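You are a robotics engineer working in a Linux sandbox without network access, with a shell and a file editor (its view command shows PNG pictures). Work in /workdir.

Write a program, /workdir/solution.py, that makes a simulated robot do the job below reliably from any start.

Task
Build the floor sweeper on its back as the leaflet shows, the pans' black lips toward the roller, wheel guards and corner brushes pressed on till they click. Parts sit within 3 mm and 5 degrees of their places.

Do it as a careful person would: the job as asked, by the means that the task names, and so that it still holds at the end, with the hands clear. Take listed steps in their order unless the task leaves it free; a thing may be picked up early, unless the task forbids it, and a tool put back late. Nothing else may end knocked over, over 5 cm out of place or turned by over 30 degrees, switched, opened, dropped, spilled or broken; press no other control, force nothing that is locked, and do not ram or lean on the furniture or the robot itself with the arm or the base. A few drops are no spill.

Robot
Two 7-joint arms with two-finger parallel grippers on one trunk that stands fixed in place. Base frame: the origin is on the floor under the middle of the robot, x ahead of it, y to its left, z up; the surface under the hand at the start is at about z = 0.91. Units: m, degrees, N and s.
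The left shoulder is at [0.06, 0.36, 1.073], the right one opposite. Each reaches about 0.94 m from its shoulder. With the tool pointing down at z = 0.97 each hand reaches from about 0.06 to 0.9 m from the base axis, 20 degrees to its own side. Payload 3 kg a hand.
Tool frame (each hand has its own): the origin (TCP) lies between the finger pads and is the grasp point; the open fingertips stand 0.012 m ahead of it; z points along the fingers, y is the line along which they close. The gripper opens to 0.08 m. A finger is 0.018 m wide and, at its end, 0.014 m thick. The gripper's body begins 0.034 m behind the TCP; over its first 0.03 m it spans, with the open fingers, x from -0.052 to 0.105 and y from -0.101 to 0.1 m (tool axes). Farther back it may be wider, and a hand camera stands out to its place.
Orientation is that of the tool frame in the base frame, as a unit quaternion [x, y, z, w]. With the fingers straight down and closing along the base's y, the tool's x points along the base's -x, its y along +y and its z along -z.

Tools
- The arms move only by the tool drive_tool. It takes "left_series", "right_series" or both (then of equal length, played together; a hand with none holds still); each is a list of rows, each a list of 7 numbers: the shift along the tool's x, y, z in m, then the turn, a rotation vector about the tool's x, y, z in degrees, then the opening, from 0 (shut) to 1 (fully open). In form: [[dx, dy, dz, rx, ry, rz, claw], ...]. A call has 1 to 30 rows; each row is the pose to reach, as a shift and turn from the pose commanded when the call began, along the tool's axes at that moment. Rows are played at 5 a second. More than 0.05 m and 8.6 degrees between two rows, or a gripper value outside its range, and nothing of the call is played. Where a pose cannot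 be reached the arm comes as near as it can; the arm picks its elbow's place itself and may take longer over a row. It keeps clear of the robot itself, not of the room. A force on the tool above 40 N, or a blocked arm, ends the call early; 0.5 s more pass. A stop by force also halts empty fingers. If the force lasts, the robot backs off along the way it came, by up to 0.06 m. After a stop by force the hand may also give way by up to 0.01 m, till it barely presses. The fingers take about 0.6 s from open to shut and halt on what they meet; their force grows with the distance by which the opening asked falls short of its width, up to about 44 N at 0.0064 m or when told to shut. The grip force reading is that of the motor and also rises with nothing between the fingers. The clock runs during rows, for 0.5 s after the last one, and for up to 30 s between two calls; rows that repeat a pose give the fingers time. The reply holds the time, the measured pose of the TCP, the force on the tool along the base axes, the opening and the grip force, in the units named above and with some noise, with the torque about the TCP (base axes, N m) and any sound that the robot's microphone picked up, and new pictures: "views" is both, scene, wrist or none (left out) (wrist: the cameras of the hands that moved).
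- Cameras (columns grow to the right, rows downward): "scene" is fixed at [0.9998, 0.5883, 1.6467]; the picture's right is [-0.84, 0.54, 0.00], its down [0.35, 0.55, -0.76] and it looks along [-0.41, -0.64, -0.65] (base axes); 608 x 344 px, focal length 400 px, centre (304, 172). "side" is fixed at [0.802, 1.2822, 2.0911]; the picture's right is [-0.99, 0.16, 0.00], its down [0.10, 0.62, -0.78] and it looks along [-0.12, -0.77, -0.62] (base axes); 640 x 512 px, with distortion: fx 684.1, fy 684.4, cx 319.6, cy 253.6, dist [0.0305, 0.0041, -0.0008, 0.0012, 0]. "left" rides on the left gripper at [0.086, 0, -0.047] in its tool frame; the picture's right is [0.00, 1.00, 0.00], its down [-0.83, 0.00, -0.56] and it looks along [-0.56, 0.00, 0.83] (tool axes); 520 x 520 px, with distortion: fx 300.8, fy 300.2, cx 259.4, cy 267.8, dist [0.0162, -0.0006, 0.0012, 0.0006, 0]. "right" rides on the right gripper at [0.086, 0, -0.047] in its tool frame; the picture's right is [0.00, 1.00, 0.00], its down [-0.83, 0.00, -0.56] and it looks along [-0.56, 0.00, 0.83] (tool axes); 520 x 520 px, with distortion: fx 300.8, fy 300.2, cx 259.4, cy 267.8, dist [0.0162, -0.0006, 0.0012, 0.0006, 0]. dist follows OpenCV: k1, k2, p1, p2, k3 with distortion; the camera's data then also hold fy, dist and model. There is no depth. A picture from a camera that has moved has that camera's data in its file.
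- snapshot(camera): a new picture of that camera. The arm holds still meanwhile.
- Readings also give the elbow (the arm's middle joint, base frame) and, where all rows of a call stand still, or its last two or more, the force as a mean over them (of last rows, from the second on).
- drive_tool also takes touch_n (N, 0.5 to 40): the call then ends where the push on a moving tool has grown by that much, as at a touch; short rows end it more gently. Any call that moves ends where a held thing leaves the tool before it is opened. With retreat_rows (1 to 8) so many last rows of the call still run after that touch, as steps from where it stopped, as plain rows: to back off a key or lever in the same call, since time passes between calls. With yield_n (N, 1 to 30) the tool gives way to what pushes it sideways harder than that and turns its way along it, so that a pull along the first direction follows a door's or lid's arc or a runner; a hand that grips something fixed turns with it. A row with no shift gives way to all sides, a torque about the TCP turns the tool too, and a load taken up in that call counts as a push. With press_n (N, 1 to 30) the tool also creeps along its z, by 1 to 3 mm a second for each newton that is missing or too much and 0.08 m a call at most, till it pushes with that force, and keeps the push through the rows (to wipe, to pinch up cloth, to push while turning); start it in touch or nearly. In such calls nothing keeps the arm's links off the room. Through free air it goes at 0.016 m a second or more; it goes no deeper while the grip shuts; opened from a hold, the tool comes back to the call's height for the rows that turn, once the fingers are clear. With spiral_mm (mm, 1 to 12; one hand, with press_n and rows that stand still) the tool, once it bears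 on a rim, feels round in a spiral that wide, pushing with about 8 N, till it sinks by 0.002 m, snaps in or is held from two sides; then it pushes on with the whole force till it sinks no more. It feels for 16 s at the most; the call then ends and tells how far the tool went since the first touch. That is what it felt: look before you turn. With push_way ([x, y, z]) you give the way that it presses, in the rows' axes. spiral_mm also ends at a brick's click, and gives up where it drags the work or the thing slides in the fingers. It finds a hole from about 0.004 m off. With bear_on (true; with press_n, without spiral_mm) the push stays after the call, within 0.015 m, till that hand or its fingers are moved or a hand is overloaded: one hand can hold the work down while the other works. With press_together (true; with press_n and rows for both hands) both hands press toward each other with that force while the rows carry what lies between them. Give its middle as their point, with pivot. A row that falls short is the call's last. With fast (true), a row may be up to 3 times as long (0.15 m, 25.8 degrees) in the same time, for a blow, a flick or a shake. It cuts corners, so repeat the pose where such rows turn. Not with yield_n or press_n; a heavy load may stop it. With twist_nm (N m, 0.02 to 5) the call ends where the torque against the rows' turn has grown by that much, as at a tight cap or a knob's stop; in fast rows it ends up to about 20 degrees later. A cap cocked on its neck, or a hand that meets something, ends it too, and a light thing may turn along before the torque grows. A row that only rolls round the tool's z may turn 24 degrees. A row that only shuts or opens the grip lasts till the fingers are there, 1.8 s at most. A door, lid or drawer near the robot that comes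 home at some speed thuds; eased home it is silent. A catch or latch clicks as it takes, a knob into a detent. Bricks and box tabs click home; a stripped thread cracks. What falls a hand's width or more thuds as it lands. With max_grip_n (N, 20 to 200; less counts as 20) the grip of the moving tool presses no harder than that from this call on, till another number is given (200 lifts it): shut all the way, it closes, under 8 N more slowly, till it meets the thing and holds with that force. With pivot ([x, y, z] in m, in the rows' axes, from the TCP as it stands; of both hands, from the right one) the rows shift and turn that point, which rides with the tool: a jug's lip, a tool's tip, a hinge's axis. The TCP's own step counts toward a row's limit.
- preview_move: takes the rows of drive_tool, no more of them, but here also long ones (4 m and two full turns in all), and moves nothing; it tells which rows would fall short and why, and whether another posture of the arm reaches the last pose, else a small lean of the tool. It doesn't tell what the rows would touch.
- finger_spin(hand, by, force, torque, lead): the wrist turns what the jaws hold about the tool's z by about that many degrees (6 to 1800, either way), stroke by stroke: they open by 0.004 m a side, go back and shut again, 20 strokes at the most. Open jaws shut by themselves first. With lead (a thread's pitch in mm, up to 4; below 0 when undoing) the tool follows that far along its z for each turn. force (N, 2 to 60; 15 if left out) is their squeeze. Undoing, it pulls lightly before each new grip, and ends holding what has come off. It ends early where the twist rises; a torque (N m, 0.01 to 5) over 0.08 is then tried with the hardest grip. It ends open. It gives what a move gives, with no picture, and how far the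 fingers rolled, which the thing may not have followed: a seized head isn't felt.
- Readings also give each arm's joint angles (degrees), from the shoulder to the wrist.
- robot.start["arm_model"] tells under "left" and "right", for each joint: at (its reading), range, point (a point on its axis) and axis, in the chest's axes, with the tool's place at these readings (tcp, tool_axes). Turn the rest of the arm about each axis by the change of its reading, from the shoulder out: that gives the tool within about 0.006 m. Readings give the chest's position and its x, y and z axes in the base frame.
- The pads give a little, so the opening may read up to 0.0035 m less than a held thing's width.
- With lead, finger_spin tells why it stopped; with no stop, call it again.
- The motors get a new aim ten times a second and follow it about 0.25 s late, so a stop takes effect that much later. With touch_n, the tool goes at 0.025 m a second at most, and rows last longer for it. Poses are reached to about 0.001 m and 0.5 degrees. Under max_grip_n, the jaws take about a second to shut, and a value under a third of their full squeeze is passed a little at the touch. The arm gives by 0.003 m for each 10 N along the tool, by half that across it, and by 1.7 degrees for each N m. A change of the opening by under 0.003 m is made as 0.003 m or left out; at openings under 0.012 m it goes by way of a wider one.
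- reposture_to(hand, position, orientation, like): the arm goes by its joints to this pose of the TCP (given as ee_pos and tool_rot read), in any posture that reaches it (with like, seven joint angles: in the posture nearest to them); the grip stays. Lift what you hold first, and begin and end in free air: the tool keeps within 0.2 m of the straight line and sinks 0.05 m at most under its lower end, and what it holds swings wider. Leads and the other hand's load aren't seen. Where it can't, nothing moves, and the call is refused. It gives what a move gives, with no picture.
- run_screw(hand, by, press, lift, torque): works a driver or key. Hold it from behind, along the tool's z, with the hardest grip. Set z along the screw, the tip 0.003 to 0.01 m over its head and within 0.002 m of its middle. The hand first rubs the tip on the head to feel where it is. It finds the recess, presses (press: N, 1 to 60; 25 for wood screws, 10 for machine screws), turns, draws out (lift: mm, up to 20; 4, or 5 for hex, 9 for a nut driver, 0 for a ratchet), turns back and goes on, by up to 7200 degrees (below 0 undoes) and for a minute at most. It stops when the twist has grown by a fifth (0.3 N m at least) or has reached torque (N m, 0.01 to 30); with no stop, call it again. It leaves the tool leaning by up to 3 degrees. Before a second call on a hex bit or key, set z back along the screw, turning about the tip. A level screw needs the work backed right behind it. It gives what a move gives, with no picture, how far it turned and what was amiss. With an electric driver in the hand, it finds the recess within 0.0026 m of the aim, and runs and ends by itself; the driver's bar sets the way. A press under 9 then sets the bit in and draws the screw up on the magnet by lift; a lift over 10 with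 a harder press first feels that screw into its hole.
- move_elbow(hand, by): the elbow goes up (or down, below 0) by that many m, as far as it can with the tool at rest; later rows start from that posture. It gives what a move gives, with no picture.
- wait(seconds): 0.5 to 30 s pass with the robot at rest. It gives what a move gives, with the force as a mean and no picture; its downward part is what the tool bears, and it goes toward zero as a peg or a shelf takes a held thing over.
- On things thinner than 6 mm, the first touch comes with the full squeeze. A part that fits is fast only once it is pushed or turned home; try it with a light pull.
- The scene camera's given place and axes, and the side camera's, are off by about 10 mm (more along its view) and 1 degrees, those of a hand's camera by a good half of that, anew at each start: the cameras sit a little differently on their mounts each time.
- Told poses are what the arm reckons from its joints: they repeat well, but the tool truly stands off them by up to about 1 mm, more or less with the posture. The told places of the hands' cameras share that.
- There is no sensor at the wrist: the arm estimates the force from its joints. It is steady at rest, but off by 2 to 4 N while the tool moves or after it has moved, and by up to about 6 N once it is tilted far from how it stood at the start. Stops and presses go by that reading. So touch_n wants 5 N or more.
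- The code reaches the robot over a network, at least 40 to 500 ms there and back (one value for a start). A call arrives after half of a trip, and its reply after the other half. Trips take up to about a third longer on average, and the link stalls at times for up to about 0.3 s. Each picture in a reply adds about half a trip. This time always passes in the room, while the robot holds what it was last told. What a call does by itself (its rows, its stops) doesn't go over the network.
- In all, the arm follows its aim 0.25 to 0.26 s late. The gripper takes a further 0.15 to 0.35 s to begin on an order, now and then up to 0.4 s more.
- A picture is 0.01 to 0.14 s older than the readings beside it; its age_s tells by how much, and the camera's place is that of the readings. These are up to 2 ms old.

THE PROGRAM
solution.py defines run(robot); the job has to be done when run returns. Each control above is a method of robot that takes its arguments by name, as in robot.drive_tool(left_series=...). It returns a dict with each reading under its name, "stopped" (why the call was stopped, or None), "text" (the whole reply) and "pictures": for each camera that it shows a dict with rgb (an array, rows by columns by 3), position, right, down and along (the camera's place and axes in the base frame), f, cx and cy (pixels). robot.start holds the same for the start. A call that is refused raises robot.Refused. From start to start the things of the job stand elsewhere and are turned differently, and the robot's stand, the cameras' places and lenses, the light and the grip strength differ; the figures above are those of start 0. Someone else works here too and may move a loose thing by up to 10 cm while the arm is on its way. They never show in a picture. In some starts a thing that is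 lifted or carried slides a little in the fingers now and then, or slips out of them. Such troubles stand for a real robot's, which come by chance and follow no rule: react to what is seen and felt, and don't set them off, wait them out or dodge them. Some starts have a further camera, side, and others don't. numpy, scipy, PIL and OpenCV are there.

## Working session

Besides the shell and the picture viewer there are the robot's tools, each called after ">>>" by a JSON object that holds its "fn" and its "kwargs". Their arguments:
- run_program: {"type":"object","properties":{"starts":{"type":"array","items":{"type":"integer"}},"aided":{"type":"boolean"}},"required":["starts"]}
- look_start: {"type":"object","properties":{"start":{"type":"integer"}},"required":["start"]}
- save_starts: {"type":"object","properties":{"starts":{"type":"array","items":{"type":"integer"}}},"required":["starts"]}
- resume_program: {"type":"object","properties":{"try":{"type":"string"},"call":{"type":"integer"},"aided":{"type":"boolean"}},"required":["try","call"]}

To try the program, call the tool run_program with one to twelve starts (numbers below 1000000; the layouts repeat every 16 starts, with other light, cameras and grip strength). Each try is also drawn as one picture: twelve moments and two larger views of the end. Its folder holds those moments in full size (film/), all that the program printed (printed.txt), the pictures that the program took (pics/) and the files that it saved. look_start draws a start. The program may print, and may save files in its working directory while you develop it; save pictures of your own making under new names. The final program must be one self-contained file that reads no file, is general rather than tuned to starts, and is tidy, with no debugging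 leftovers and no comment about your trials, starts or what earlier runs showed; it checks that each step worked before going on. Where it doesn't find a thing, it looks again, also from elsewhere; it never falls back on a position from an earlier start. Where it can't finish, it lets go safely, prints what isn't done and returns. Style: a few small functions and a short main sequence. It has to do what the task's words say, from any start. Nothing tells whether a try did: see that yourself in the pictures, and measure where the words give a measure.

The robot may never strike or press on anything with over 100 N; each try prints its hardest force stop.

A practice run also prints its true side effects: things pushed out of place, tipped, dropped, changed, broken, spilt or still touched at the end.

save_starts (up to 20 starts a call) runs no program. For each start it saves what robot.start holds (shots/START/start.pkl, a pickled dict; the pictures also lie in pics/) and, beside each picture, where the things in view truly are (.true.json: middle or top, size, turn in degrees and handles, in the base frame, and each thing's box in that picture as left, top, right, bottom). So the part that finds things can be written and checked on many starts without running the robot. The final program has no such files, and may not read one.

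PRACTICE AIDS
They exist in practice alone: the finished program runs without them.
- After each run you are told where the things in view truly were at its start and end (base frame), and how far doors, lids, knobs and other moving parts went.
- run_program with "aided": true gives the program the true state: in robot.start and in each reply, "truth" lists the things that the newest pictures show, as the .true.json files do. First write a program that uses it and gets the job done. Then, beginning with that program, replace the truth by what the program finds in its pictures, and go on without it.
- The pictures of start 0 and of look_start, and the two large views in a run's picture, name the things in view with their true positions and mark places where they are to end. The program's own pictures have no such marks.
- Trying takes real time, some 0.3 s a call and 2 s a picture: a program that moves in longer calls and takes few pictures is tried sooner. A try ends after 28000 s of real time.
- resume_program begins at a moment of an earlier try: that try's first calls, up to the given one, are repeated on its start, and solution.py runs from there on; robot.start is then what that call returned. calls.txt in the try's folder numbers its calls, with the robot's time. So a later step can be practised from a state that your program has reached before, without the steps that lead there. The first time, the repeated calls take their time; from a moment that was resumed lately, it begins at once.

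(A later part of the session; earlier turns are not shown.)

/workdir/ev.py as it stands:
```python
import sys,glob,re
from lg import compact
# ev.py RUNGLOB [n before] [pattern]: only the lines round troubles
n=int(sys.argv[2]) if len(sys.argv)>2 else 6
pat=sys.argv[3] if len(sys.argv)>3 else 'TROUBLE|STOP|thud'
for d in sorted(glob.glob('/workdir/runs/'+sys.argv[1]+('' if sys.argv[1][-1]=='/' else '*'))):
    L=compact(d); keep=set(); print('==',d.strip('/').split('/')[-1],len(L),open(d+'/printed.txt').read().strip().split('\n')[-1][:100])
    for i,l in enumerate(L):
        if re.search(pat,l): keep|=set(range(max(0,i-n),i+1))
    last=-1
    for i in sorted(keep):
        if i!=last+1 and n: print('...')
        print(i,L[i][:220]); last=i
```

```bash
cd /workdir; cat src/f_bench.py
```

```text
# ---------------------------------------------------------------- the bench

CRUISE = 74 * MM
CEILING = COUNTER_Z + 0.18


def raised(arm, pose, body=None):
    """The pose, lifted until the hand and its load pass over all parts."""
    lowest = moved(pose, arm.body() if body is None else body)[:, 2].min()
    return arm.drawn_to(shift(z=max(COUNTER_Z + CRUISE - lowest, 0)) @ pose)


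class Bench:
    """What is known of the counter, and the arms that work at it."""

    def __init__(self, robot):
        self.robot = robot
        self.arms = [Arm(robot, side) for side in ("left", "right")]
        self.active = None
        self.housing = Thing("housing", None)
        self.things = [self.housing]

    def all(self, kind):
        return [thing for thing in self.things if thing.kind == kind]

    def solids(self, *but):
        return [(SHAPES[thing.kind], thing.pose) for thing in self.things if thing not in but]

    def relief(self, *but):
        return Relief(self.housing.pose, self.solids(*but, *(arm.load for arm in self.arms)))

    def set_housing(self, pose):
        self.housing.pose = pose
        for thing in self.things:
            if thing.seat is not None:
                thing.pose = pose @ thing.seat

    def by_turn(self):
        return sorted(self.arms, key=lambda arm: arm is not self.active)

    def use(self, arm):
        """Makes room for an arm by parking the other."""
        if self.active not in (None, arm):
            self.travel(self.active, self.active.parked())
        self.active = arm

    def route(self, arm, goal):
        """Poses that rise, pass over the parts and clear of tall things, and come down at the goal."""
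        body, relief, frame = arm.body(), self.relief(), self.housing.pose

        def drawn_in(pose, x=None):
            u, v, w = moved(inverse(frame), at(pose))
            return shift(*moved(frame, (u if x is None else x, min(v, -0.03), w)) - at(pose)) @ pose

        start, end, routes = raised(arm, arm.aim), raised(arm, goal), []
        straight = arm.path(start, end)
        bowed = arm.drawn_to(straight[len(straight) // 2], 0.32)
        for stops in ([], [bowed], [drawn_in(start)], [drawn_in(end)], [drawn_in(start), drawn_in(end)],
                      [drawn_in(start, 0)], [drawn_in(end, 0)], [drawn_in(start, 0), drawn_in(end, 0)]):
            poses = np.array([raised(arm, pose, body) for pose in arm.path(start, *stops, end)])
            room = min(min(relief.room(pose, body)[1] for pose in poses), 10 * MM)
            cramped = (arm.wrist(poses)[0] < min(0.29, arm.wrist(start)[0], arm.wrist(end)[0]) - MM).sum()
            routes.append((room - 10 * MM * (~arm.reaches(poses)).sum() - 0.3 * MM * cramped, list(poses)))
            if routes[-1][0] >= 10 * MM:
                break
        return arm.path(arm.aim, start) + max(routes, key=first)[1] + arm.path(end, goal)

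    def travel(self, arm, goal):
        stopped = arm.play(self.route(arm, goal))
        if stopped:
            note("stuck", inverse(goal) @ arm.pose, arm.reply["text"])
            raise Trouble(f"the {arm.side} arm was stopped on its way: {stopped}")

    def vantage(self, arm, target, turns, pitches, height=0.17):
        """The first free pose from which a hand's camera sees the target, or None."""
        relief, toward = self.relief(), heading(target - arm.shoulder)
        for pitch, yaw in itertools.product(pitches, turns):
            pose = stance((0, 0, 0), toward + yaw, (0, -pitch, 0))
            eye, sight = moved(pose, at(arm.mount)), moved(pose, (-0.45, 0, 0.89))
            pose = shift(*target - eye + sight * (COUNTER_Z + height + eye[2] - target[2]) / sight[2]) @ pose
            if arm.reaches(pose) and relief.room(pose, arm.body())[1] > 0.03:
                return pose
        return None

    def inspect(self, arm, target, turns=(0, 40, -40), pitches=(-20, -10, 0, 10, 20, 30), height=0.17):
        """A list with a view of the target, which is empty if the arm cannot get one."""
        pose = self.vantage(arm, target, turns, pitches, height)
        if pose is None:
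            return []
        self.use(arm)
        self.travel(arm, pose)
        return [arm.look()]


# ---------------------------------------------------------------- the first look round

def glimpse_housing(bench):
    """The housing's rough place from the fixed cameras, with its y away from the robot."""
    picture = bench.robot.snapshot(camera="scene")["pictures"]["scene"]
    pose = search([View(picture, camera_pose(picture))], MARKS["housing"], shift(0.55, 0, COUNTER_Z), (0.6, 0.9),
                  range(0, 180, 5), 1, 8 * MM)[0][1]
    return pose if pose[:2, 1] @ at(pose)[:2] > 0 else pose @ turn(z=180)


def solve_mount(arm, views, fits, housing):
    """The camera's mount and the housing's pose that agree best with fits from several sides, and the misses."""
    corners = np.array([(x, y, 0.04) for x in (-0.1, 0.1) for y in (-0.1, 0.1)])
    seen = [moved(inverse(view.camera) @ found.pose, corners) for view, found in zip(views, fits)]

    def poses(x):
        return arm.told_mount @ from_steps(x[:6]), housing @ shift(*x[6:8]) @ turn(z=x[8])

    def misses(x):
        mount, pose = poses(x)
        return np.array([moved(v.tool @ mount, points) - moved(pose, corners) for v, points in zip(views, seen)]) / MM

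    x = least_squares(lambda x: np.r_[misses(x).ravel(), x[:3] / 0.01, x[3:6]], np.zeros(9), loss="cauchy",
                      x_scale=[MM] * 3 + [0.1] * 3 + [MM] * 2 + [0.1]).x
    return *poses(x), np.sqrt((misses(x) ** 2).mean((1, 2)))


def calibrate(bench, arm):
    """Measures how a hand's camera sits, from views of the housing. Returns them, or none if they disagree."""
    views, shape, housing = [], SHAPES["housing"], bench.housing.pose
    for yaw, pitch in ((0, -15), (0, 15), (-60, -10), (-110, -10), (30, 10), (70, -25), (110, -10), (150, -10)):
        target = moved(housing, (0, 0, 0.03))
        yaw += heading(housing[:3, 1]) - heading(target - arm.shoulder)
        views += bench.inspect(arm, target, [yaw], [pitch], 0.175)
        if len(views) == 1:
            housing = search(views, MARKS["housing"], housing, (0.3, 0.3), up_to(15, 3), 1, 4 * MM)[0][1]
    if len(views) < 3:
        return []
    guesses = [search([view], MARKS["housing"], housing, (0.22, 0.22), up_to(8, 2), 1, 4 * MM)[0][1] for view in views]
    fits = [fit(v, shape, guess, (10, 10, 10, 1.5, 1.5, 3), windows=(20, 14, 10, 6, 3, 2)) for v, guess in zip(views, guesses)]
    for _ in range(2):
        good = [k for k in range(len(fits)) if fits[k].score > 0.75 * max(found.score for found in fits)]
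        arm.mount, housing, misses = solve_mount(arm, [views[k] for k in good], [fits[k] for k in good], housing)
        views = [arm.view(view.picture) for view in views]
        fits = [fit(view, shape, housing, (3, 3, 3, 1, 1, 1), windows=(8, 5, 3, 2)) for view in views]
    note("calibrated", arm, housing, misses, fits)
    if len(misses) < 3 or np.median(misses) > 1 or np.median([found.score for found in fits]) < 0.6:
        return []
    bench.set_housing(housing)
    return views


# Where a thing's own frame lies from the frame of its marks, and the step between the turns that are tried.
RESTS = {"roller": [shift(z=21 * MM)], "pan": [end @ shift(y=25 * MM) for end in ENDS]}
YAW_STEPS = {"comb": 3, "pan": 3, "rack": 4, "cradle": 4, "guard": 5, "roller": 6, "brush": 180}
HOLDERS = {"rack": [("wheel", place) for place in seats((-114, -38, 38, 114), [0], 32)], "cradle": [("roller", shift(z=30 * MM))]}
FLAT = (5, 5, 0.4, 0.3, 0.3, 4)
SNUG = (2, 2, 1, 0.5, 0.5, 1.5)
NEARBY = grid(x=up_to(12, 1.5), y=up_to(12, 1.5), yaw=up_to(6, 1.5))
CLOSE = grid(x=up_to(3, 1), y=up_to(3, 1))


def doubt_of(kind, doubt):
    """A doubt without the turn that leaves a round part as it is."""
    axis = {"roller": 3, "wheel": 4, "brush": 5}.get(kind)
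    return [0.01 if k == axis else value for k, value in enumerate(doubt)]


def shown(view, kind, pose):
    """The share of a thing at a pose that lies in a view, clear of the fingers."""
    pixels, inside = view.project(moved(pose, np.vstack([solid.corners for solid in SHAPES[kind]])))
    return np.mean(inside * sample(view.clear, pixels[None])[0])


def measure(views, kind, guess, doubt, others, trials=NEARBY):
    """Fits a thing in the two views that show it best. Returns the better pose with their mean score."""
    worths = np.array([shown(view, kind, guess) ** 3 * unit(at(guess) - at(view.camera))[2] ** 2 / apart(view.camera, guess)
                       for view in views])
    fits = [hunt(views[k], SHAPES[kind], guess, guess @ trials, doubt_of(kind, doubt), others, 1)
            for k in np.argsort(-worths)[:2] if worths[k] >= 0.5 * worths.max()]
    return max(fits, key=lambda found: found.score)._replace(score=np.mean([found.score for found in fits]))


def is_there(kind, seen):
    return seen.score > (0.35 if kind == "brush" else 0.5)


def is_free(relief, kind, pose):
    """Whether nothing known stands where this thing is to be."""
    tops = np.vstack([(solid.corners + solid.middle) / 2 for solid in SHAPES[kind]])
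    return relief.room(pose, tops)[0] > -2 * MM


def missing(bench, kind):
    return (len(KINDS[kind].seats) if kind in KINDS else 1) - len(bench.all(kind))


def discover(bench, views, kind):
    """Adds the missing things of a kind to the bench, as far as the views show them lying on the counter."""
    relief, found = bench.relief(), []
    for merit, place in search(views, MARKS[kind], bench.housing.pose @ shift(y=0.08), (0.55, 0.33),
                               range(-90, 90, YAW_STEPS[kind]), missing(bench, kind) + 4, 3 * MM):
        for guess in (place @ rest for rest in RESTS.get(kind, [np.eye(4)])):
            if merit > 0.1 and is_free(relief, kind, guess):
                loads = [(SHAPES[part], guess @ where) for part, where in HOLDERS.get(kind, [])]
                seen = measure(views, kind, guess, FLAT, bench.solids() + loads)
                found.append((merit * seen.score, seen))
    note("discover", bench, kind, found)
    for merit, seen in sorted(found, key=first, reverse=True):
        if merit > 0.08 and is_there(kind, seen) and missing(bench, kind) and is_free(bench.relief(), kind, seen.pose):
            bench.things.append(Thing(kind, seen.pose))


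def unpack(bench, views, holder):
    """Adds the parts that lie in a holder to the bench."""
    for kind, place in HOLDERS[holder.kind]:
        guess = holder.pose @ place
        if missing(bench, kind) and all(apart(guess, part.pose) > 0.02 for part in bench.all(kind)):
            seen = measure(views, kind, guess, SNUG, bench.solids(), CLOSE)
            note("discover", bench, kind, [(seen.score, seen)])
            if seen.score > 0.4:
                bench.things.append(Thing(kind, seen.pose))


def take_stock(bench, views):
    """Looks in the views for whatever is still missing."""
    for kind in (*HOLDERS, "guard", "pan", "comb", "brush", "roller"):
        if missing(bench, kind):
            discover(bench, views, kind)
        for holder in bench.all(kind) if kind in HOLDERS else []:
            unpack(bench, views, holder)


def look_over(bench, arm, turns):
    """Views of the counter round the housing, where this arm is the nearest."""
    spots = [(-0.26, -0.1), (-0.26, 0.03), (-0.26, 0.16), (-0.03, 0.18), (0, -0.15),
             (0.2, -0.1), (0.34, -0.1), (0.34, 0.05), (0.33, 0.22), (0.18, 0.13)]
    targets = [moved(bench.housing.pose, (x, y, 0.02)) for x, y in spots]
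    return [view for target in targets if arm is min(bench.arms, key=lambda a: np.linalg.norm(a.shoulder - target))
            for view in bench.inspect(arm, target, turns)]


def look_at_leaflet(bench, arm):
    """Finds the tall things behind the housing, from three views side by side."""
    frame, views = bench.housing.pose, []
    for x in (-0.06, 0.06, 0.18):
        poses = [stance(moved(frame, (x, y, 0.17)), heading(frame[:3, 1]), (0, -30, 0)) for y in (0, 0.05, -0.06, 0.1)]
        for pose in [pose for pose in poses if arm.reaches(pose)][:1]:
            bench.travel(arm, pose)
            views.append(arm.look())
    bench.things.append(Thing("leaflet", find_leaflet(views, frame)))
    merit, pose = search(views, MARKS["bottle"], frame @ shift(y=0.25), (0.55, 0.25), [0], 1, 5 * MM)[0]
    if merit > 0.4:
        bench.things.append(Thing("bottle", pose))
    return views


def survey(bench):
    """Calibrates the hands that reach the housing, and finds everything on the counter."""
    for arm in bench.arms:
        arm.move(shift(z=min(CEILING - at(arm.pose)[2], 0)) @ arm.pose)
    bench.housing.pose = glimpse_housing(bench)
    bench.arms.sort(key=lambda arm: np.linalg.norm(arm.shoulder - at(bench.housing.pose)))
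    bench.active, views = bench.arms[1], []
    bench.arms = [arm for arm in bench.arms if np.linalg.norm(arm.shoulder - at(bench.housing.pose)) < 0.85]
    for arm in bench.arms:
        views += calibrate(bench, arm)
        if not bench.all("leaflet"):
            views += look_at_leaflet(bench, arm)
        views += look_over(bench, arm, (0, 40, -40))
    note("views", bench, views)
    take_stock(bench, views)
```

```bash
cd /workdir; cat src/g_work.py; cat x/debug.py
```

```text
# ---------------------------------------------------------------- keeping track of things

SLIDES = grid(y=(-1, 0, 1), z=range(-18, 11))
PIVOTS = grid(y=(-1, 0, 1), z=np.arange(-12, 5, 1.5), pitch=range(-14, 15))
ASTRAY = grid(x=up_to(8, 2), y=up_to(8, 2), z=range(0, 14, 2), pitch=up_to(6, 3))
FIXED = (0.7, 0.7, 0.3, 0.2, 0.2, 0.4)


def sight(bench, view, thing, doubt, trials=None):
    """Fits a thing where it is thought to be, and also from trial poses round there."""
    shape, doubt, others = SHAPES[thing.kind], doubt_of(thing.kind, doubt), bench.solids(thing)
    found = fit(view, shape, thing.pose, doubt, others) if trials is None else hunt(view, shape, thing.pose, trials, doubt, others)
    note("fit", view, thing.kind, thing.pose, found, others)
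    return found


def gap(kind, pose, other):
    """How far the ends of a part at one pose are from its ends at another, as two vectors."""
    ends = np.array(KINDS[kind].ends) * MM
    return min((moved(pose, ends) - moved(other, way) for way in (ends, ends[::-1])), key=np.linalg.norm)


def locate(bench, view, part, doubt=FLAT):
    """Measures a loose part anew. Returns how far it is from where it was thought to be."""
    found = sight(bench, view, part, doubt, part.pose @ NEARBY)
    distance = np.linalg.norm(gap(part.kind, found.pose, part.pose), axis=1).max()
    if found.score < (0.35 if distance < 4 * MM else 0.6):
        raise Trouble(f"the {part.kind} is not where it was")
    part.pose = found.pose
    return distance


def follow_housing(bench, view):
    """Corrects the housing's pose by a close view. Returns whether it is about where it was."""
    found = sight(bench, view, bench.housing, FLAT)
    there = found.score > 0.35 and apart(found.pose, bench.housing.pose) < 5 * MM
    if there:
        bench.set_housing(found.pose)
    return there


def find_housing(bench):
    """Looks for the housing from above, wherever it may have been pushed. Returns the view."""
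    known = bench.housing.pose
    for arm, turns in itertools.product(bench.by_turn(), ((0, 40, -40), (90, -90, 60, -60))):
        for view in bench.inspect(arm, moved(known, (0, 0, 0.03)), turns) if arm is bench.active or not bench.active.load else []:
            fits = []
            for guess in (known, search([view], MARKS["housing"], known, (0.3, 0.3), up_to(30, 2), 1, 4 * MM)[0][1]):
                bench.set_housing(guess)
                fits.append(sight(bench, view, bench.housing, FLAT, guess @ NEARBY))
            found = max(fits, key=lambda found: found.score)
            there = found.score > (0.4 if apart(found.pose, known) < 4 * MM else 0.55)
            bench.set_housing(found.pose if there else known)
            if there:
                return view
    raise Trouble("the housing is not to be seen")


def along_pads(change):
    """As much of a change in the tool's frame as shut fingers allow."""
    return from_steps(to_steps(change) * (1, 0, 1, 0, 1, 0))


def check_hold(bench, arm, view):
    """Notes if the held part has slid or swung in the fingers."""
    part = arm.load
    if not arm.holds():
        raise Trouble(f"the {part.kind} is not between the fingers")
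    if part.kind == "roller":  # from so near its bristles give no outline, so it is seated by touch
        return
    level = shift(*at(view.tool)) @ turn(z=heading(view.tool[:3, 1]) - 90)
    ways = [(0.0, None, FIXED), (0.1, SLIDES, (0.5, 0.7, 1, 0.2, 0.2, 0.4))]
    ways += [(0.25, PIVOTS, (0.7, 0.7, 1, 0.2, 1, 0.4))] * (KINDS[part.kind].ends is LONG)
    fits = [(sight(bench, view, part, doubt, None if moves is None else level @ moves @ inverse(level) @ part.pose), margin)
            for margin, moves, doubt in ways]
    found = max(fits, key=lambda entry: entry[0].score - entry[1])[0]
    if found.score > 0.35 and abs(gap(part.kind, found.pose, part.pose)[:, 2]).max() > 1.5 * MM:
        note("SLID", inverse(part.pose) @ found.pose)
        arm.held = along_pads(inverse(view.tool) @ found.pose @ inverse(arm.held)) @ arm.held
        part.pose = view.tool @ arm.held


def is_home(bench, kind, pose, seat):
    """Whether a part that was seen at a pose is in a seat, as nearly as a picture tells."""
    x, y, z = abs(gap(kind, pose, bench.housing.pose @ seat) @ bench.housing.pose[:3, :3]).max(0) / MM
    return max(x, y) < 3.5 and z < 4 + 2 * KINDS[kind].clicks


def judge(bench, view, part):
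    """Where a view shows a part that should be in its seat, and whether it is there."""
    found = sight(bench, view, part, SNUG)
    if found.score < 0.35 or KINDS[part.kind].ends is LONG:
        astray = sight(bench, view, part, (2, 2, 2, 1, 2, 2), part.pose @ ASTRAY)
        found = astray if astray.score > max(found.score + 0.15, 0.5) else found
    there = found.score > 0.3 and is_home(bench, part.kind, found.pose, part.seat)
    note("seat", part.kind, round(float(found.score), 2), there)
    return found, there


def check_seat(bench, arm, part):
    """Looks whether a part that was let go is in its seat, from other sides if in doubt. If not, it is loose again."""
    fits = []
    for turns in (None, (0, 40, -40), (70, -70, 100, -100)):
        for view in [arm.look()] if turns is None else bench.inspect(arm, at(part.pose), turns):
            if not follow_housing(bench, view):
                find_housing(bench)
            found, there = judge(bench, view, part)
            if there:
                return
            fits.append(found)
    part.pose, part.seat = max(fits, key=lambda found: found.score).pose, None
    raise Trouble(f"the {part.kind} is not in its place")


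# ---------------------------------------------------------------- taking and fitting parts

# Ways into a tight seat, one end first and then against that wall: x, y, z in mm and a tilt in degrees.
ENTRIES = {"comb": [(-3, 0, 47, 4), (-3, 0, 38, 4), (1.5, 0, 37, 4), (1.5, 0, 31, 0), (0, 0, 27, 0)],
           "roller": [(-2.5, 0, 18, 3), (-2.5, 0, 10, 3), (2.5, 0, 9, 3), (2.5, 0, 4, 0), (0, 0, 3, 0)],
           "pan": [(-3, -2, 47, 4), (-3, -2, 38, 4), (1.5, -2, 37, 4), (1.5, -2, 31, 0), (0, -2, 28, 0),
                   (0, 1.3, 22, 0), (0, 1, 7, 0)]}


def hovering(arm, pose):
    return arm.drawn_to(pose @ shift(z=-HOVER))


def taking(way):
    """The tool's pose that takes the part where it now lies."""
    return way.part.pose @ way.twin @ way.grasp


def reach_for(bench, way):
    """Brings the open fingers round a part. Returns False, without that, if it now lies badly for the plan."""
    arm, part = way.arm, way.part
    bench.use(arm)
    for view in bench.inspect(arm, at(part.pose), (0, 40, -40, 80, -80)) if part.kind == "roller" else []:
        locate(bench, view, part)
    arm.opening = opening_for(part.kind, way.skew)
    bench.travel(arm, hovering(arm, taking(way)))
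    for _ in range(3):
        distance = locate(bench, arm.look(), part)
        if not arm.reaches(taking(way)) or hazard(taking(way), jaws_skin(arm.opening), bench.relief(part)) == np.inf:
            return False
        arm.move(hovering(arm, taking(way)))
        if distance < 5 * MM:
            break
    stopped = arm.move(taking(way), pace=0.005, touch_n=8)
    note("reached", inverse(taking(way)) @ arm.pose, bool(stopped))
    if stopped and apart(arm.pose, taking(way)) > 2 * MM:
        arm.move(hovering(arm, taking(way)), pace=0.015)
        raise Trouble(f"the hand did not get down to the {part.kind}: {stopped}")
    return True


def swing(bench, way):
    """Turns a part on the counter by closing the fingers on it askew."""
    arm, before = way.arm, way.part.pose
    arm.move(arm.aim, max_grip_n=20)
    arm.grip(0)
    arm.grip(opening_for(way.part.kind))
    arm.move(hovering(arm, arm.aim), pace=0.015, max_grip_n=200)
    change = about(moved(before @ way.twin, (way.grasp[0, 3], 0, 0)), turn(z=way.skew))
    for thing in [way.part] + bench.all("cradle") * (way.part.kind == "roller"):
        thing.pose = change @ thing.pose


def lift(bench, way):
    """Grips a part and lifts it clear."""
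    arm, part, goal = way.arm, way.part, taking(way)
    arm.grip(0)
    note("gripped", part.kind, arm.width, arm.reply[arm.side + "_grip_force"], inverse(goal) @ arm.pose)
    arm.load, arm.origin = part, goal @ inverse(way.grasp)
    arm.held = along_pads(inverse(arm.pose) @ goal) @ inverse(way.grasp)
    if not arm.holds():
        raise Trouble(f"the fingers missed the {part.kind}")
    free = arm.drawn_to(shift(z=0.015) @ goal)
    stopped = arm.play(arm.path(goal, free, pace=0.005) + arm.path(free, raised(arm, free), pace=0.015))
    if stopped:
        raise Trouble(f"lifting the {part.kind} was stopped: {stopped}")
    check_hold(bench, arm, arm.look())


def lower(arm, target, entry=()):
    """Lowers the held part toward a target until it touches, in rows short enough to do so gently."""
    side = min((1, -1), key=lambda side: arm.wrist(target @ turn(y=4 * side) @ inverse(arm.held))[0])
    stops = [target @ shift(side * x * MM, y * MM, z * MM) @ turn(y=side * tilt) for x, y, z, tilt in entry]
    stops = stops or [shift(z=(KINDS[arm.load.kind].depth + 6) * MM) @ target]
    stops = [pose @ inverse(arm.held) for pose in (*stops, shift(z=-3 * MM) @ target)]
    above = arm.drawn_to(shift(z=max(at(arm.aim)[2] - at(stops[0])[2], 0)) @ stops[0])
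    arm.move(above)
    arm.play(arm.path(above, stops[0], pace=0.005) + arm.path(*stops, pace=0.002), touch_n=7)
    note("down", inverse(target) @ arm.pose @ arm.held, arm.reply[arm.side + "_contact_force"], arm.reply[arm.side + "_torque"])


def insert(arm, target, entry):
    """Lowers the held part into a seat, feeling for the way in if it lands on a rim. Returns whether it is down."""
    def heights():
        return gap(arm.load.kind, arm.pose @ arm.held, target)[:, 2]

    spec, before = KINDS[arm.load.kind], np.inf
    lower(arm, target, entry)
    while arm.holds() and (3 + 1.3 * spec.clicks) * MM < heights().max() < before - 2 * MM and np.ptp(heights()) < 7 * MM:
        before = heights().max()
        arm.press(8, spiral_mm=4)
        note("spiral", inverse(target) @ arm.pose @ arm.held, arm.width)
    return heights().max() < spec.perch * MM


def let_go(arm):
    part, arm.load = arm.load, None
    arm.grip(opening_for(part.kind))
    arm.move(hovering(arm, arm.aim), pace=0.015)


def carry(bench, way):
    """Brings the held part over its target, and measures it and the housing once more."""
    arm = way.arm
    for again in (True, False):
        bench.travel(arm, raised(arm, bench.housing.pose @ way.target @ inverse(arm.held)))
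        view = arm.look()
        check_hold(bench, arm, view)
        if follow_housing(bench, view):
            break
        if again:
            find_housing(bench)


def set_down(bench, way):
    """Lays the held part on a ledge."""
    carry(bench, way)
    way.part.pose = bench.housing.pose @ way.target
    lower(way.arm, way.part.pose)
    let_go(way.arm)


def build_in(bench, way, seat):
    """Fits the held part into its seat and lets go."""
    arm, part = way.arm, way.part
    arm.heard = ""
    for attempt in range(3):
        carry(bench, way)
        if insert(arm, bench.housing.pose @ way.target, ENTRIES.get(part.kind, ()) if attempt < 2 else ()):
            let_go(arm)
            part.seat, part.pose, part.clicked = seat, bench.housing.pose @ seat, "snap" in arm.heard
            return check_seat(bench, arm, part)
    raise Trouble(f"the {part.kind} does not go in")


def plan_press(bench, part):
    """An arm, and a pose at which its shut fingertips just touch the middle of a part's top."""
    top = moved(part.pose, (0, 0, max(solid.corners[:, 2].max() for solid in SHAPES[part.kind])))
    ways = list(itertools.product(range(0, 360, 30), up_to(30, 10)))
    poses = np.array([stance(top, heading(part.pose[:3, 0]) + yaw, (0, lean, 0)) @ shift(np.sign(lean) * 7 * MM, 0, -12 * MM)
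                      for yaw, lean in ways])
    costs, relief = np.array([abs(lean) / 5 for _, lean in ways]), bench.relief(part)
    (cost, index), arm = min(((easiest(arm, poses, costs + 3 * (arm is not bench.active), np.inf, jaws_skin(0.0), relief), arm)
                              for arm in bench.arms), key=first)
    if cost == np.inf:
        raise Trouble(f"no hand gets at the {part.kind} to press it")
    return arm, poses[index]


def click_home(bench, part):
    """Presses on a part's top with the shut fingertips until it clicks."""
    arm, pose = plan_press(bench, part)
    above = arm.drawn_to(shift(z=0.015) @ pose)
    bench.use(arm)
    arm.opening, arm.heard = 0, ""
    bench.travel(arm, above)
    arm.move(shift(z=-4 * MM) @ pose, pace=0.002, touch_n=6)
    note("top", arm.side, pose, inverse(pose) @ arm.pose)
    for force in (22, 26, 30):
        if "snap" not in arm.heard:
            arm.press(force)
            note("pressed", force, inverse(pose) @ arm.pose, arm.reply[arm.side + "_contact_force"])
    arm.move(above, pace=0.005)
    part.clicked = "snap" in arm.heard
    if not part.clicked:
        raise Trouble(f"the {part.kind} does not click")


# ---------------------------------------------------------------- the job

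def put_back(bench):
    """Returns what the hand still holds to where it was taken from, and forgets what it has lost."""
    arm = bench.active
    if arm.holds():
        bench.travel(arm, raised(arm, arm.origin @ inverse(arm.held)))
        lower(arm, arm.origin)
        arm.load.pose = arm.origin
    elif arm.load:
        bench.things.remove(arm.load)
    if arm.load:
        let_go(arm)


def review(bench, views, kind):
    """Checks the loose things that the views show, then looks for the missing ones: in the housing, then round it."""
    for thing in [thing for thing in bench.things if thing.seat is None and thing.kind in (*KINDS, *HOLDERS)]:
        if max(shown(view, thing.kind, thing.pose) for view in views) > 0.8:
            seen = measure(views, thing.kind, thing.pose, FLAT, bench.solids(thing))
            note("review", thing.kind, seen.score, inverse(thing.pose) @ seen.pose)
            thing.pose = seen.pose
            if not is_there(thing.kind, seen):
                bench.things.remove(thing)
    for seat in free_seats(bench, kind):
        seen = measure(views, kind, bench.housing.pose @ seat, SNUG, bench.solids(), CLOSE)
        note("in seat?", kind, seen.score)
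        if missing(bench, kind) and is_there(kind, seen):
            bench.things.append(Thing(kind, seen.pose, seat if is_home(bench, kind, seen.pose, seat) else None))
    take_stock(bench, views)
    note("views", bench, views)


def look_again(bench, kind, mishaps):
    """Frees the hand and looks round where it is; if that does not show every part of a kind, all over the counter."""
    spot = at(bench.active.pose) * (1, 1, 0) + (0, 0, COUNTER_Z + 0.02)
    put_back(bench)
    views = bench.inspect(bench.active, spot) + bench.inspect(bench.active, spot, (60, -60, 100, -100))
    views.append(find_housing(bench))
    review(bench, views, kind)
    if missing(bench, kind):
        for arm in bench.by_turn():
            views += look_over(bench, arm, (0, 40, -40) if mishaps % 2 else (60, -60, 30, -30))
        review(bench, views, kind)


def unfinished(bench):
    """The kinds of parts that are not all built in, in the leaflet's order."""
    return [kind for kind, spec in KINDS.items()
            if free_seats(bench, kind) or spec.clicks and not all(part.clicked for part in bench.all(kind))]


def do_step(bench, kind):
    """Presses home a part that waits for it, or else fits the next one or moves it to where it can be fitted from."""
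    for part in bench.all(kind):
        if KINDS[kind].clicks and part.seat is not None and not part.clicked:
            return click_home(bench, part)
    way = choose(bench, kind)
    note("plan", kind, way.arm.side, way.cost, way.twin, way.grasp, way.target, way.skew)
    way.part.tried.append((way.arm, taking(way)))
    if not reach_for(bench, way):
        return None
    if way.skew:
        return swing(bench, way)
    lift(bench, way)
    seat = next((seat for seat in KINDS[kind].seats if apart(seat, way.target) < MM), None)
    return set_down(bench, way) if seat is None else build_in(bench, way, seat)


def build(bench):
    """Works through the steps, with a new look round after each mishap; gives up if they go on for one part."""
    mishaps, sure = Counter(), True
    for _ in range(80):
        if not unfinished(bench):
            break
        kind = unfinished(bench)[0]
        step = kind, len(free_seats(bench, kind))
        if mishaps[step] > 3:
            break
        try:
            if sure:
                do_step(bench, kind)
            else:
                look_again(bench, kind, mishaps[step])
            sure = True
        except (Trouble, bench.robot.Refused) as trouble:
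            print("looking again:", trouble)
            note("TROUBLE", str(trouble), inverse(bench.housing.pose) @ bench.active.pose, bench.active.width)
            mishaps[step], sure = mishaps[step] + 1, False


def withdraw(bench):
    put_back(bench)
    bench.travel(bench.active, bench.active.parked())


def run(robot):
    bench = Bench(robot)
    for stage in (survey, build, withdraw):
        try:
            stage(bench)
        except (Trouble, robot.Refused) as trouble:
            print("stopped:", trouble)
    print("not done: " + ", ".join(unfinished(bench)) if unfinished(bench) else "the sweeper is built")


import pickle, time, sys
LOG = open("log.txt", "w", buffering=1)
def fmt(T):
    s = to_steps(T); return '[%.1f %.1f %.1f | %.2f %.2f %.2f]' % (*s[:3] * 1000, *s[3:])
def say(*a): print(*a, file=LOG)
COUNT = itertools.count()
LAST = [None, None]
def keep(tag, view, things, others, truth=()):
    k = next(COUNT)
    pic = dict(view.picture); pic["rgb"] = LAST[1] if view is LAST[0] else cv2.imencode(".png", pic["rgb"])[1]
    if view is not LAST[0]: LAST[:] = view, k
    names = {id(v): n for n, v in SHAPES.items()}
    pickle.dump(dict(tag=tag, pic=pic, camera=view.camera, tool=view.tool, blind=[([(s.corners / MM) for s in ss], T) for ss, T in view.blind],
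                     things=things, truth=list(truth), others=[(names[id(s)], T) for s, T in others]), open("k%03d_%s.pkl" % (k, tag), "wb"))
    return k
def note(what, *a):
    if what == "calibrated":
        arm, H, misses, fits = a
        say("cal", arm.side, fmt(inverse(arm.told_mount) @ arm.mount), fmt(H), misses.round(2), [round(float(f.score), 2) for f in fits])
    elif what == "discover":
        b, kind, found = a
        say("  ", kind, *["%.2f/%.2f(%d,%d)" % (m, f.score, *(at(inverse(b.housing.pose) @ f.pose)[:2] * 1000)) for m, f in sorted(found, key=first, reverse=True)[:7]])
    elif what == "views":
        b, views = a
        for v in views: keep("survey", v, [(t.kind, t.pose) for t in b.things], [])
        say("views", len(views), [(t.kind, fmt(inverse(b.housing.pose) @ t.pose)) for t in b.things[1:]])
    elif what == "fit":
        view, kind, guess, found, others = a
        f = sys._getframe(2); f = f.f_back if f.f_code.co_name == "<listcomp>" else f; tag = f.f_code.co_name.split("_")[-1].replace("housing", f.f_code.co_name[:4])
        k = keep(tag + "_" + kind, view, [(kind, found.pose), (kind, guess)], others, TRUTH)
        mid = moved(found.pose, (0, 0, MID[kind] * MM)); tr = [np.subtract(t["centre"], mid) for t in TRUTH if t["name"].endswith(kind)]
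        d = min(tr, key=np.linalg.norm) @ found.pose[:3, :3] * 1000 if tr else None
        say("   k%d" % k, tag, kind, "%.2f" % found.score, fmt(inverse(guess) @ found.pose), "" if d is None else "T%s" % d.round().astype(int))
    else:
        say(what, *[fmt(x) if isinstance(x, np.ndarray) and x.shape == (4, 4) else round(x, 4) if isinstance(x, float) else x for x in a])
MID = dict(comb=4.5, roller=0, pan=24, wheel=0, guard=7, brush=12, housing=24.5, rack=18)
TRUTH = []
_run = run
class Spy:
    def __init__(s, robot): s.r = robot; s.start = robot.start; s.Refused = robot.Refused
    def __getattr__(s, n): return getattr(s.r, n)
    def snapshot(s, **k):
        r = s.r.snapshot(**k); t = r.get("truth")
        if t: TRUTH[:] = t["things"] if isinstance(t, dict) and "things" in t else [x for v in t.values() for x in (v["things"] if isinstance(v, dict) else v)] if isinstance(t, dict) else t
        return r
    def drive_tool(s, **k):
        r = s.r.drive_tool(**k); st = r["stopped"]
        if r.get("heard"): say("      HEARD", r["heard"])
        if st and "as much as was asked" not in st: say("      STOP", r["clock"], st[:260])
        if "spiral_mm" in k: say("      SPIRAL", [l for l in r["text"].split("\n") if not l.startswith(("left", "right", "chest", "clock"))])
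        return r
def run(robot): _run(Spy(robot))
```

```bash
cd /workdir; python3 ev.py 018_start46 7 'TROUBLE|STOP|thud' 2>&1 | cut -c1-250; python3 ev.py 018_start47 3 'TROUBLE|STOP|thud'; python3 lg.py 018_start37/ 0 30; python3 lg.py 018_start42/ 140 207
```

```text
== 018_start46 214 the sweeper is built
0 cal left [-1.4 2.2 5.7 | -0.10 0.05 0.29] [634.7 22.7 910.0 | 0 0 -133.59] [0.21 0.29 0.39 0.27 0.23 0.32 0.38] [0.9, 0.85, 0.9, 0.92, 0.91, 0.91, 0.92]
1 cal right [3.9 -9.1 -11.2 | 0.12 -0.30 0.37] [633.7 22.3 910.0 | 0 0 -133.54] [0.21 0.21 0.31 0.09 0.09 0.22] [0.94, 0.9, 0.95, 0.94, 0.95, 0.92]
2 plan comb left 8.1081 [0 0.4 0 | 0 -6.28 179.89] [-50.0 0 15.0 | -180.00 0 0] [0 0 4.0 | 0 0 180.00] 0
3   k26 locate .90 [0.1 -0.9 0 | 0.02 0.01 0.17] T[ 0 -1 -1]
4 reached [-0.1 0.1 -0.1 | 0.03 0.23 -0.22] False
5 gripped comb 0.0112 31.2 [0 0.1 -0.4 | -0.48 0.26 -0.37]
6       STOP 205.2 stopped in row 9 (left hand): the held thing left the tool; the commanded pose is now the measured one
7 TROUBLE lifting the comb was stopped: stopped in row 9 (left hand): the held thing left the tool; the commanded pose is now the measured one [-193.1 75.6 90.9 | -1.76 179.65 6.31] 0.0
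...
48   k61 judge .70/.71 [-0.5 0 0.7 | 0.20 0.44 0.04] T[ 1 -1 -1]
49 seat pan 0.7 True
50 plan pan left 0.9393 [0 0 0 | 0 0 0] [0 0 49.5 | -180.00 0 0] [0 -58.5 4.0 | 0 0 180.00] 0
51   k63 locate .78 [-0.4 0.5 -0.1 | 0.02 -0.05 0] T[ 0 -1 0]
52 reached [-0.2 0.1 0.5 | -0.02 -0.08 -0.10] False
53 gripped pan 0.0074 30.8 [-0.4 0.1 0.2 | -0.02 -0.08 -0.10]
54   k64 hold .87/.89/.89 [-0.6 -0.4 -0.2 | 0.02 0.05 0.01] T[0 0 1]
55       STOP 397.5 stopped in row 12 (left hand): the held thing left the tool; the commanded pose is now the measured one
56 stuck [133.5 -15.9 -1.1 | -0.49 -0.26 -100.27] clock: 397.5
57 stopped in row 12 (left hand): the held thing left the tool; the commanded pose is now the measured one
58 TROUBLE the left arm was stopped on its way: stopped in row 12 (left hand): the held thing left the tool; the commanded pose is now the measured one [-132.8 -74.7 124.2 | -137.94 115.20 0.58] 0.0
== 018_start47 203 the sweeper is built
...
31 seat roller 0.7 True
32 plan pan left 1.0061 [0 0 0 | 0 0 0] [0 0 49.5 | -180.00 0 0] [0 -58.5 4.0 | 0 0 180.00] 0
33   k50 locate .37 [-1.4 -13.1 0 | 0.05 0.03 0.46] T[ -8 -33 0]
34 TROUBLE the pan is not where it was [-238.2 -52.1 105.7 | -179.59 10.42 1.14] 0.0134
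== 018_start37
cal left [4.2 1.4 3.2 | -0.44 -0.16 -0.56] [581.6 -3.5 910.0 | 0 0 -139.79] [0.18 0.25 0.28 0.24 0.2  0.22 0.2 ] [0.92, 0.88, 0.91, 0.93, 0.91, 0.92, 0.93]
cal right [1.9 1.8 2.3 | 0.40 0.58 0.38] [580.8 -2.6 910.0 | 0 0 -139.66] [0.14 0.4  0.2  0.52 0.31 0.24] [0.92, 0.88, 0.93, 0.91, 0.94, 0.94]
plan comb right 12.7599 [1.3 14.6 0.1 | -1.04 -11.86 169.61] [-80.0 0 18.4 | 0 165.00 0] [105.5 30.0 40.0 | 0 0 180.00] -10
  k26 locate .91 [-0.7 -1.4 0 | 0 -0.01 -0.10] T[ 0 -1 -1]
reached [-0.3 0.4 -0.1 | 0.06 0 0.14] False
plan comb right 13.5692 [0 0.6 0 | 0 -9.42 179.75] [-80.0 0 18.4 | 0 165.00 0] [105.5 30.0 40.0 | 0 0 180.00] 0
  k27 locate .75 [-4.7 1.7 0.2 | 0 -0.03 -0.30] T[ 3 0 -1]
TROUBLE no hand gets at the comb [-160.8 219.4 72.3 | -172.79 -7.81 23.57] 0.0182
  k28 find .92/.92 [-0.1 0.5 -0.1 | 0.06 -0.02 0.02] T[0 0 0]
review cradle 0.7668 [-1.0 0.4 0 | 0 -0.05 0.32]
review roller 0.7483 [-2.8 -0.6 0 | 0 -0.05 -0.12]
review comb 0.9456 [2.7 0 -0.1 | 0.01 -0.05 0.17]
in seat? comb 0.1423
plan comb right 15.8453 [0 0.8 0.1 | 8.00 0 0] [80.0 0 18.4 | 178.46 0 -23.49] [105.5 30.0 40.0 | 0 0 0] 0
  k33 locate .97 [0.5 -0.9 0.1 | 0.02 -0.07 0.01] T[ 0 1 -1]
reached [-0.1 0.2 -0.1 | 0.14 -0.24 -0.12] False
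gripped comb 0.0106 44.1 [-0.1 0.2 0.4 | 0.14 -0.24 -0.12]
  k35 hold .19/.81/.76 [0.1 0.7 1.7 | 0 0.02 -0.10] T[ 1 -1 0]
SLID [0.1 0.7 1.7 | 0 0.02 -0.10]
  k37 hold .87/.86/.82 [0.2 0.6 0 | 0 0.03 0.06] T[0 0 0]
  k40 foll .71 [-2.1 -1.0 0.2 | -0.07 0.01 0.08] T[ 2 1 -1]
down [-0.6 0.1 0.3 | 0.09 0.58 0.20] [-0.8, -1.3, 4.7] [0.2, -0.1, 0.08]
plan comb right 1.9953 [0 0 0 | 0 0 180.00] [0 0 13.5 | 0 180.00 0] [0 0 4.0 | 0 0 180.00] 0
  k41 locate .95 [-0.2 0.3 0.2 | 0 0.03 -0.09] T[ 0 0 -1]
reached [-0.2 0.7 -0.4 | 0.22 0.09 -0.01] False
gripped comb 0.0109 44.0 [-0.1 0.5 -0.2 | -0.29 0.14 -0.01]
  k43 hold .60/.94/.89 [0.2 -0.1 1.6 | -0.01 0.06 -0.11] T[ 0 -1 -1]
SLID [0.2 -0.1 1.6 | -0.01 0.06 -0.11]
  k45 hold .94/.94/.94 [0 0 0.1 | 0 0.02 0.07] T[ 0 -1 -1]
  k48 foll .73 [1.8 0.6 0.6 | 0.09 0.14 -0.11] T[ 0 0 -1]
== 018_start42
      HEARD snap
pressed 22 [-0.3 -0.1 -1.7 | 0.18 -0.14 -0.02] [-3.4, -6.8, 21.1]
short [-0.3 -0.2 13.2 | -0.07 -0.09 -0.02]
plan brush right 0.5778 [0 0 0 | 0 0 -90.00] [0 0 20.5 | 0 180.00 0] [105.0 115.0 32.0 | 0 0 -105.00] 0
  k125 locate .57 [1.3 -4.5 0 | 0.02 -0.01 -3.00] T[0 0 0]
TROUBLE the brush is not where it was [246.2 163.5 74.9 | 179.37 12.07 0.21] 0.0422
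  k126 find .78/.78 [-0.5 0.9 0.1 | 0.04 0.04 -0.06] T[ 0 -2 -1]
review brush 0.5522 [-1.3 0.4 0 | 0 0 0]
review brush 0.6173 [0.9 -0.7 0 | 0 0 6.00]
in seat? brush 0.0168
in seat? brush 0.0559
in seat? brush 0.0742
plan brush right 0.6593 [0 0 0 | 0 0 -150.00] [0 0 20.5 | 0 180.00 0] [105.0 -115.0 32.0 | 0 0 -105.00] 0
  k131 locate .66 [1.2 -1.3 0 | 0.03 -0.02 0] T[0 0 0]
reached [-0.4 0 0.3 | 0.12 0.05 -0.20] False
gripped brush 0.0346 33.7 [-0.4 0 0.1 | 0 0.07 -0.20]
  k132 hold .62/.62 [0.1 0.5 0 | 0 0 0] T[0 0 0]
  k134 hold .60/.63 [0.1 0.4 0 | -0.01 0 0] T[0 1 0]
  k136 foll .94 [0.8 0.2 0 | 0.02 0.04 -0.35] T[-1 -2 -1]
down [-0.9 -0.1 8.9 | 0.27 0.26 0.07] [-1.2, -0.5, 1.2] [0.1, 0.08, -0.26]
spiral [-0.5 -0.2 1.1 | -0.02 0.08 0.07] 0.0346
  k137 foll .74 [-0.3 -0.2 0 | -0.01 -0.01 0.32] T[-1 -1 -1]
  k138 judge .42 [-1.2 -1.6 0 | 0.07 -0.06 0] T[1 1 1]
seat brush 0.42 True
top right [480.9 16.3 977.0 | -139.39 113.89 0] [-0.5 -0.1 -2.7 | 0.09 -0.07 -0.11]
      HEARD snap
pressed 22 [-0.8 -0.1 -1.5 | 0.25 -0.06 -0.11] [-4.1, -2.7, 20.9]
short [0.6 -0.1 11.7 | 0.16 0.02 -0.11]
plan brush right 0.6779 [0 0 0 | 0 0 -45.00] [0 0 20.5 | 0 180.00 0] [105.0 115.0 32.0 | 0 0 -105.00] 0
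  k139 locate .76 [1.0 -2.1 0 | 0.03 0.04 1.50] T[0 0 0]
reached [0.4 0.1 -0.1 | 0 0.11 0.11] False
gripped brush 0.0342 33.7 [0.5 0.2 0.1 | 0 0.11 0.11]
  k140 hold .56/.57 [-0.2 0.2 0 | -0.01 0 0] T[ 0 0 -1]
  k142 hold .45/.48 [-0.9 0.3 -0.2 | -0.01 -0.02 0] T[0 0 0]
  k144 foll .75 [-1.8 -0.3 0 | -0.20 -0.01 -0.10] T[ 1 -1 -1]
down [0.1 -0.2 0.9 | 0.28 0.07 -0.16] [-0.9, -1.3, 0.6] [0.07, 0.1, -0.07]
  k145 foll .76 [0.4 0.6 0 | -0.33 0.07 0.25] T[ 0 -1 -1]
  k146 judge .65 [-0.7 -1.2 0.3 | 0.10 -0.04 0] T[0 1 1]
seat brush 0.65 True
top right [635.3 -155.7 976.7 | -105.36 145.94 0] [0.7 0 -3.2 | -0.03 -0.16 -0.12]
      HEARD snap
pressed 22 [0.1 -1.1 -1.7 | 0.27 -0.37 -0.12] [-2.7, -3.6, 22.3]
short [0.3 0.8 12.1 | -0.20 0.28 -0.12]
plan brush right 2.2443 [0 0 0 | 0 0 -120.00] [0 0 21.9 | 0 -170.00 0] [-105.0 115.0 32.0 | 0 0 -75.00] 0
  k147 locate .02 [12.8 8.5 0 | 0 0 3.00] T[ 22 -76 0]
TROUBLE the brush is not where it was [238.2 163.4 77.2 | 176.44 -25.25 15.05] 0.0426
  k148 find .73/.73 [-1.1 -0.9 -0.3 | -0.01 -0.03 -0.29] T[ 2 -1 -1]
review brush 0.0339 [-10.7 11.6 0 | 0 0 -6.00]
in seat? brush 0.0117
review rack 0.9761 [1.3 -0.2 0 | 0.03 -0.02 -0.06]
review cradle 0.9555 [-1.0 -1.6 0.1 | 0.06 0.02 -0.47]
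in seat? brush 0.0387
plan brush left 2.7016 [0 0 0 | 0 0 75.00] [0 0 21.9 | 179.32 0 -15.69] [-105.0 115.0 32.0 | 0 0 -75.00] 0
  k166 locate .83 [3.0 -1.8 0 | -0.01 -0.02 4.50] T[0 0 1]
reached [-0.5 0.1 -0.4 | 0.33 -0.06 -0.01] False
gripped brush 0.0342 34.8 [-0.2 0.1 0.6 | 0.23 -0.19 -0.11]
  k167 hold .59/.61 [0.5 -0.6 -0.1 | 0.01 0.01 0] T[0 1 1]
  k169 hold .51/.53 [0.6 -0.7 -0.2 | 0.01 0.02 0] T[-1 0 1]
  k171 foll .91 [0.2 -1.8 0 | 0.01 0 -0.15] T[ 1 1 -1]
down [-0.7 -0.2 1.2 | -0.04 0.02 -0.27] [0.1, 0.8, 2.2] [-0.13, 0.11, -0.12]
  k172 foll .84 [0.3 0.2 0 | -0.01 -0.01 0.31] T[ 1 1 -1]
  k173 judge .55 [0 0.6 0.1 | 0 -0.04 0] T[1 0 1]
seat brush 0.55 True
top left [791.6 -16.7 978.2 | 103.45 126.65 -18.24] [-0.9 -0.5 -3.4 | 0.14 0.12 0.12]
      HEARD snap
pressed 22 [-0.9 0 -2.0 | -0.24 -0.17 0.10] [-4.8, 3.2, 21.4]
short [4.1 0.2 12.0 | 0.07 0.03 0.13]
```

```bash
cd /workdir; for d in runs/*; do if [ -f $d/log.txt ]; then echo "$d grips=$(grep -c '^gripped' $d/log.txt) slid=$(grep '^SLID' $d/log.txt | sed 's/SLID \[//; s/|.*//' | awk '{printf "%s,", $3}') out=$(grep -c 'STOP.*left the tool' $d/log.txt) moved=$(grep -c 'TROUBLE.*not where' $d/log.txt)"; fi; done | tail -45; ls runs/018_start46 | grep -v pkl; python3 lg.py 018_start46/ 6 22;  python3 lg.py 018_start46/ 56 76
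```

```text
runs/008_start12 grips=0 slid= out=0 moved=0
runs/009_start1 grips=0 slid= out=0 moved=0
runs/010_start4 grips=14 slid= out=0 moved=0
runs/011_start4 grips=0 slid= out=0 moved=0
runs/012_start4 grips=0 slid= out=0 moved=0
runs/013_start4 grips=9 slid= out=0 moved=0
runs/014_start12 grips=12 slid= out=0 moved=0
runs/015_start11 grips=14 slid= out=0 moved=0
runs/015_start3 grips=13 slid= out=0 moved=1
runs/015_start5 grips=16 slid= out=0 moved=1
runs/015_start6 grips=13 slid= out=0 moved=0
runs/015_start7 grips=15 slid= out=1 moved=5
runs/015_start8 grips=12 slid= out=0 moved=0
runs/016_start0 grips=3 slid=5.4,9.9, out=0 moved=0
runs/016_start1 grips=15 slid=-0.1,-8.3, out=0 moved=1
runs/017_start16 grips=17 slid=-9.3,2.6, out=0 moved=1
runs/017_start17 grips=0 slid= out=0 moved=0
runs/017_start18 grips=0 slid= out=0 moved=0
runs/017_start19 grips=14 slid=1.4, out=0 moved=0
runs/017_start20 grips=0 slid= out=0 moved=0
runs/017_start21 grips=0 slid= out=0 moved=0
runs/017_start22 grips=0 slid= out=0 moved=0
runs/017_start23 grips=14 slid= out=0 moved=0
runs/017_start24 grips=0 slid= out=0 moved=0
runs/017_start25 grips=0 slid= out=0 moved=0
runs/017_start26 grips=0 slid= out=0 moved=0
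runs/017_start29 grips=17 slid=-13.1, out=0 moved=0
runs/018_start33 grips=14 slid=3.3, out=0 moved=0
runs/018_start34 grips=14 slid=-1.7,2.9, out=0 moved=1
runs/018_start36 grips=14 slid=-2.2,-9.0,-6.1, out=0 moved=1
runs/018_start37 grips=15 slid=1.7,1.6,-4.2,-2.6, out=0 moved=1
runs/018_start38 grips=14 slid= out=0 moved=0
runs/018_start40 grips=14 slid=4.3,-2.4, out=0 moved=0
runs/018_start41 grips=14 slid=2.0,-2.9, out=0 moved=1
runs/018_start42 grips=14 slid=3.1, out=0 moved=2
runs/018_start46 grips=16 slid=2.2,-3.8,-5.0,-2.8, out=2 moved=0
runs/018_start47 grips=15 slid=2.3,-5.8, out=0 moved=1
calls.txt
film
film.png
log.txt
pics
printed.txt
solution.py
== 018_start46
      STOP 205.2 stopped in row 9 (left hand): the held thing left the tool; the commanded pose is now the measured one
TROUBLE lifting the comb was stopped: stopped in row 9 (left hand): the held thing left the tool; the commanded pose is now the measured one [-193.1 75.6 90.9 | -1.76 179.65 6.31] 0.0
  k27 find .97/.96 [-1.0 0.5 -0.1 | -0.09 -0.01 -0.06] T[ 0 -1 0]
review cradle 0.8767 [-0.8 -0.7 0 | 0.02 -0.03 -0.25]
review roller 0.8138 [0.4 -0.6 0.1 | 0 0.02 0.19]
review pan 0.8425 [0 0.1 0.1 | 0.07 -0.25 -0.03]
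review brush 0.8615 [-1.3 -1.7 0 | -0.01 -0.01 0]
in seat? comb 0.1488
plan comb left 8.9439 [0 0.6 0 | 6.00 0 0] [30.0 0 17.2 | 0 -175.00 0] [0 0 4.0 | 0 0 0] 0
  k32 locate .90 [4.0 -0.1 0.1 | 0.02 0.01 -0.10] T[ 0 -1 0]
reached [-0.5 -0.1 -1.1 | -0.13 0 0.20] False
gripped comb 0.0109 30.7 [-0.5 -0.3 -0.8 | -0.16 0.13 -0.31]
  k35 hold .53/.29/.89 [0 0 2.2 | 0 1.05 0.17] T[ 0 -1 -2]
SLID [0 0 2.2 | 0 1.05 0.17]
  k36 hold .84/.36/.86 [0.1 -0.1 0.1 | 0 0.02 -0.02] T[-1 -1 -2]
  k39 foll .66 [-0.4 0.2 0.1 | -0.13 -0.06 -0.02] T[ 1 -1 0]
== 018_start46
stuck [133.5 -15.9 -1.1 | -0.49 -0.26 -100.27] clock: 397.5
stopped in row 12 (left hand): the held thing left the tool; the commanded pose is now the measured one
TROUBLE the left arm was stopped on its way: stopped in row 12 (left hand): the held thing left the tool; the commanded pose is now the measured one [-132.8 -74.7 124.2 | -137.94 115.20 0.58] 0.0
  k67 find .92/.11 [0.5 -0.5 -0.5 | 0.16 0.05 0.10] T[0 0 0]
review brush 0.865 [0.5 0.2 0 | 0 -0.01 0]
in seat? pan 0.0365
plan pan left 0.5581 [0 0 0 | 0 0 0] [0 0 49.5 | -180.00 0 0] [0 -58.5 4.0 | 0 0 180.00] 0
  k72 locate .85 [0.2 0.4 -0.1 | 0.03 0.01 -0.31] T[1 1 1]
reached [0 0.5 0.3 | 0.04 0.01 0.20] False
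gripped pan 0.0074 30.7 [0 0.4 0.3 | -0.01 -0.09 -0.21]
  k73 hold .76/.77/.77 [0 -0.4 0.5 | 0 -0.06 -0.05] T[1 1 1]
  k76 hold .72/.77/.75 [0.1 -0.4 0.4 | 0.02 -0.01 0.02] T[-1 1 1]
  k79 foll .77 [0.2 0.2 0.1 | -0.01 -0.08 0.09] T[0 0 0]
down [0.3 0.2 -0.7 | 0.06 -0.32 0.05] [-1.4, -0.7, 5.5] [0.26, 0.11, 0.14]
  k80 foll .84 [-0.7 0.1 0 | -0.02 0.05 -0.13] T[1 0 0]
  k81 judge .89/.89 [0.5 0.9 0.5 | 0.03 -0.22 -0.16] T[0 1 0]
seat pan 0.89 True
plan wheel left 0.6008 [0 0 0 | 0 0 0] [0 0 22.0 | -180.00 0 0] [-105.5 -58.0 32.0 | 0 0 -90.00] 0
  k83 locate .78 [-0.6 -1.2 0 | 0.02 0 -0.04] T[1 0 0]
reached [0 0.5 0.6 | 0.26 -0.26 -0.03] False
```

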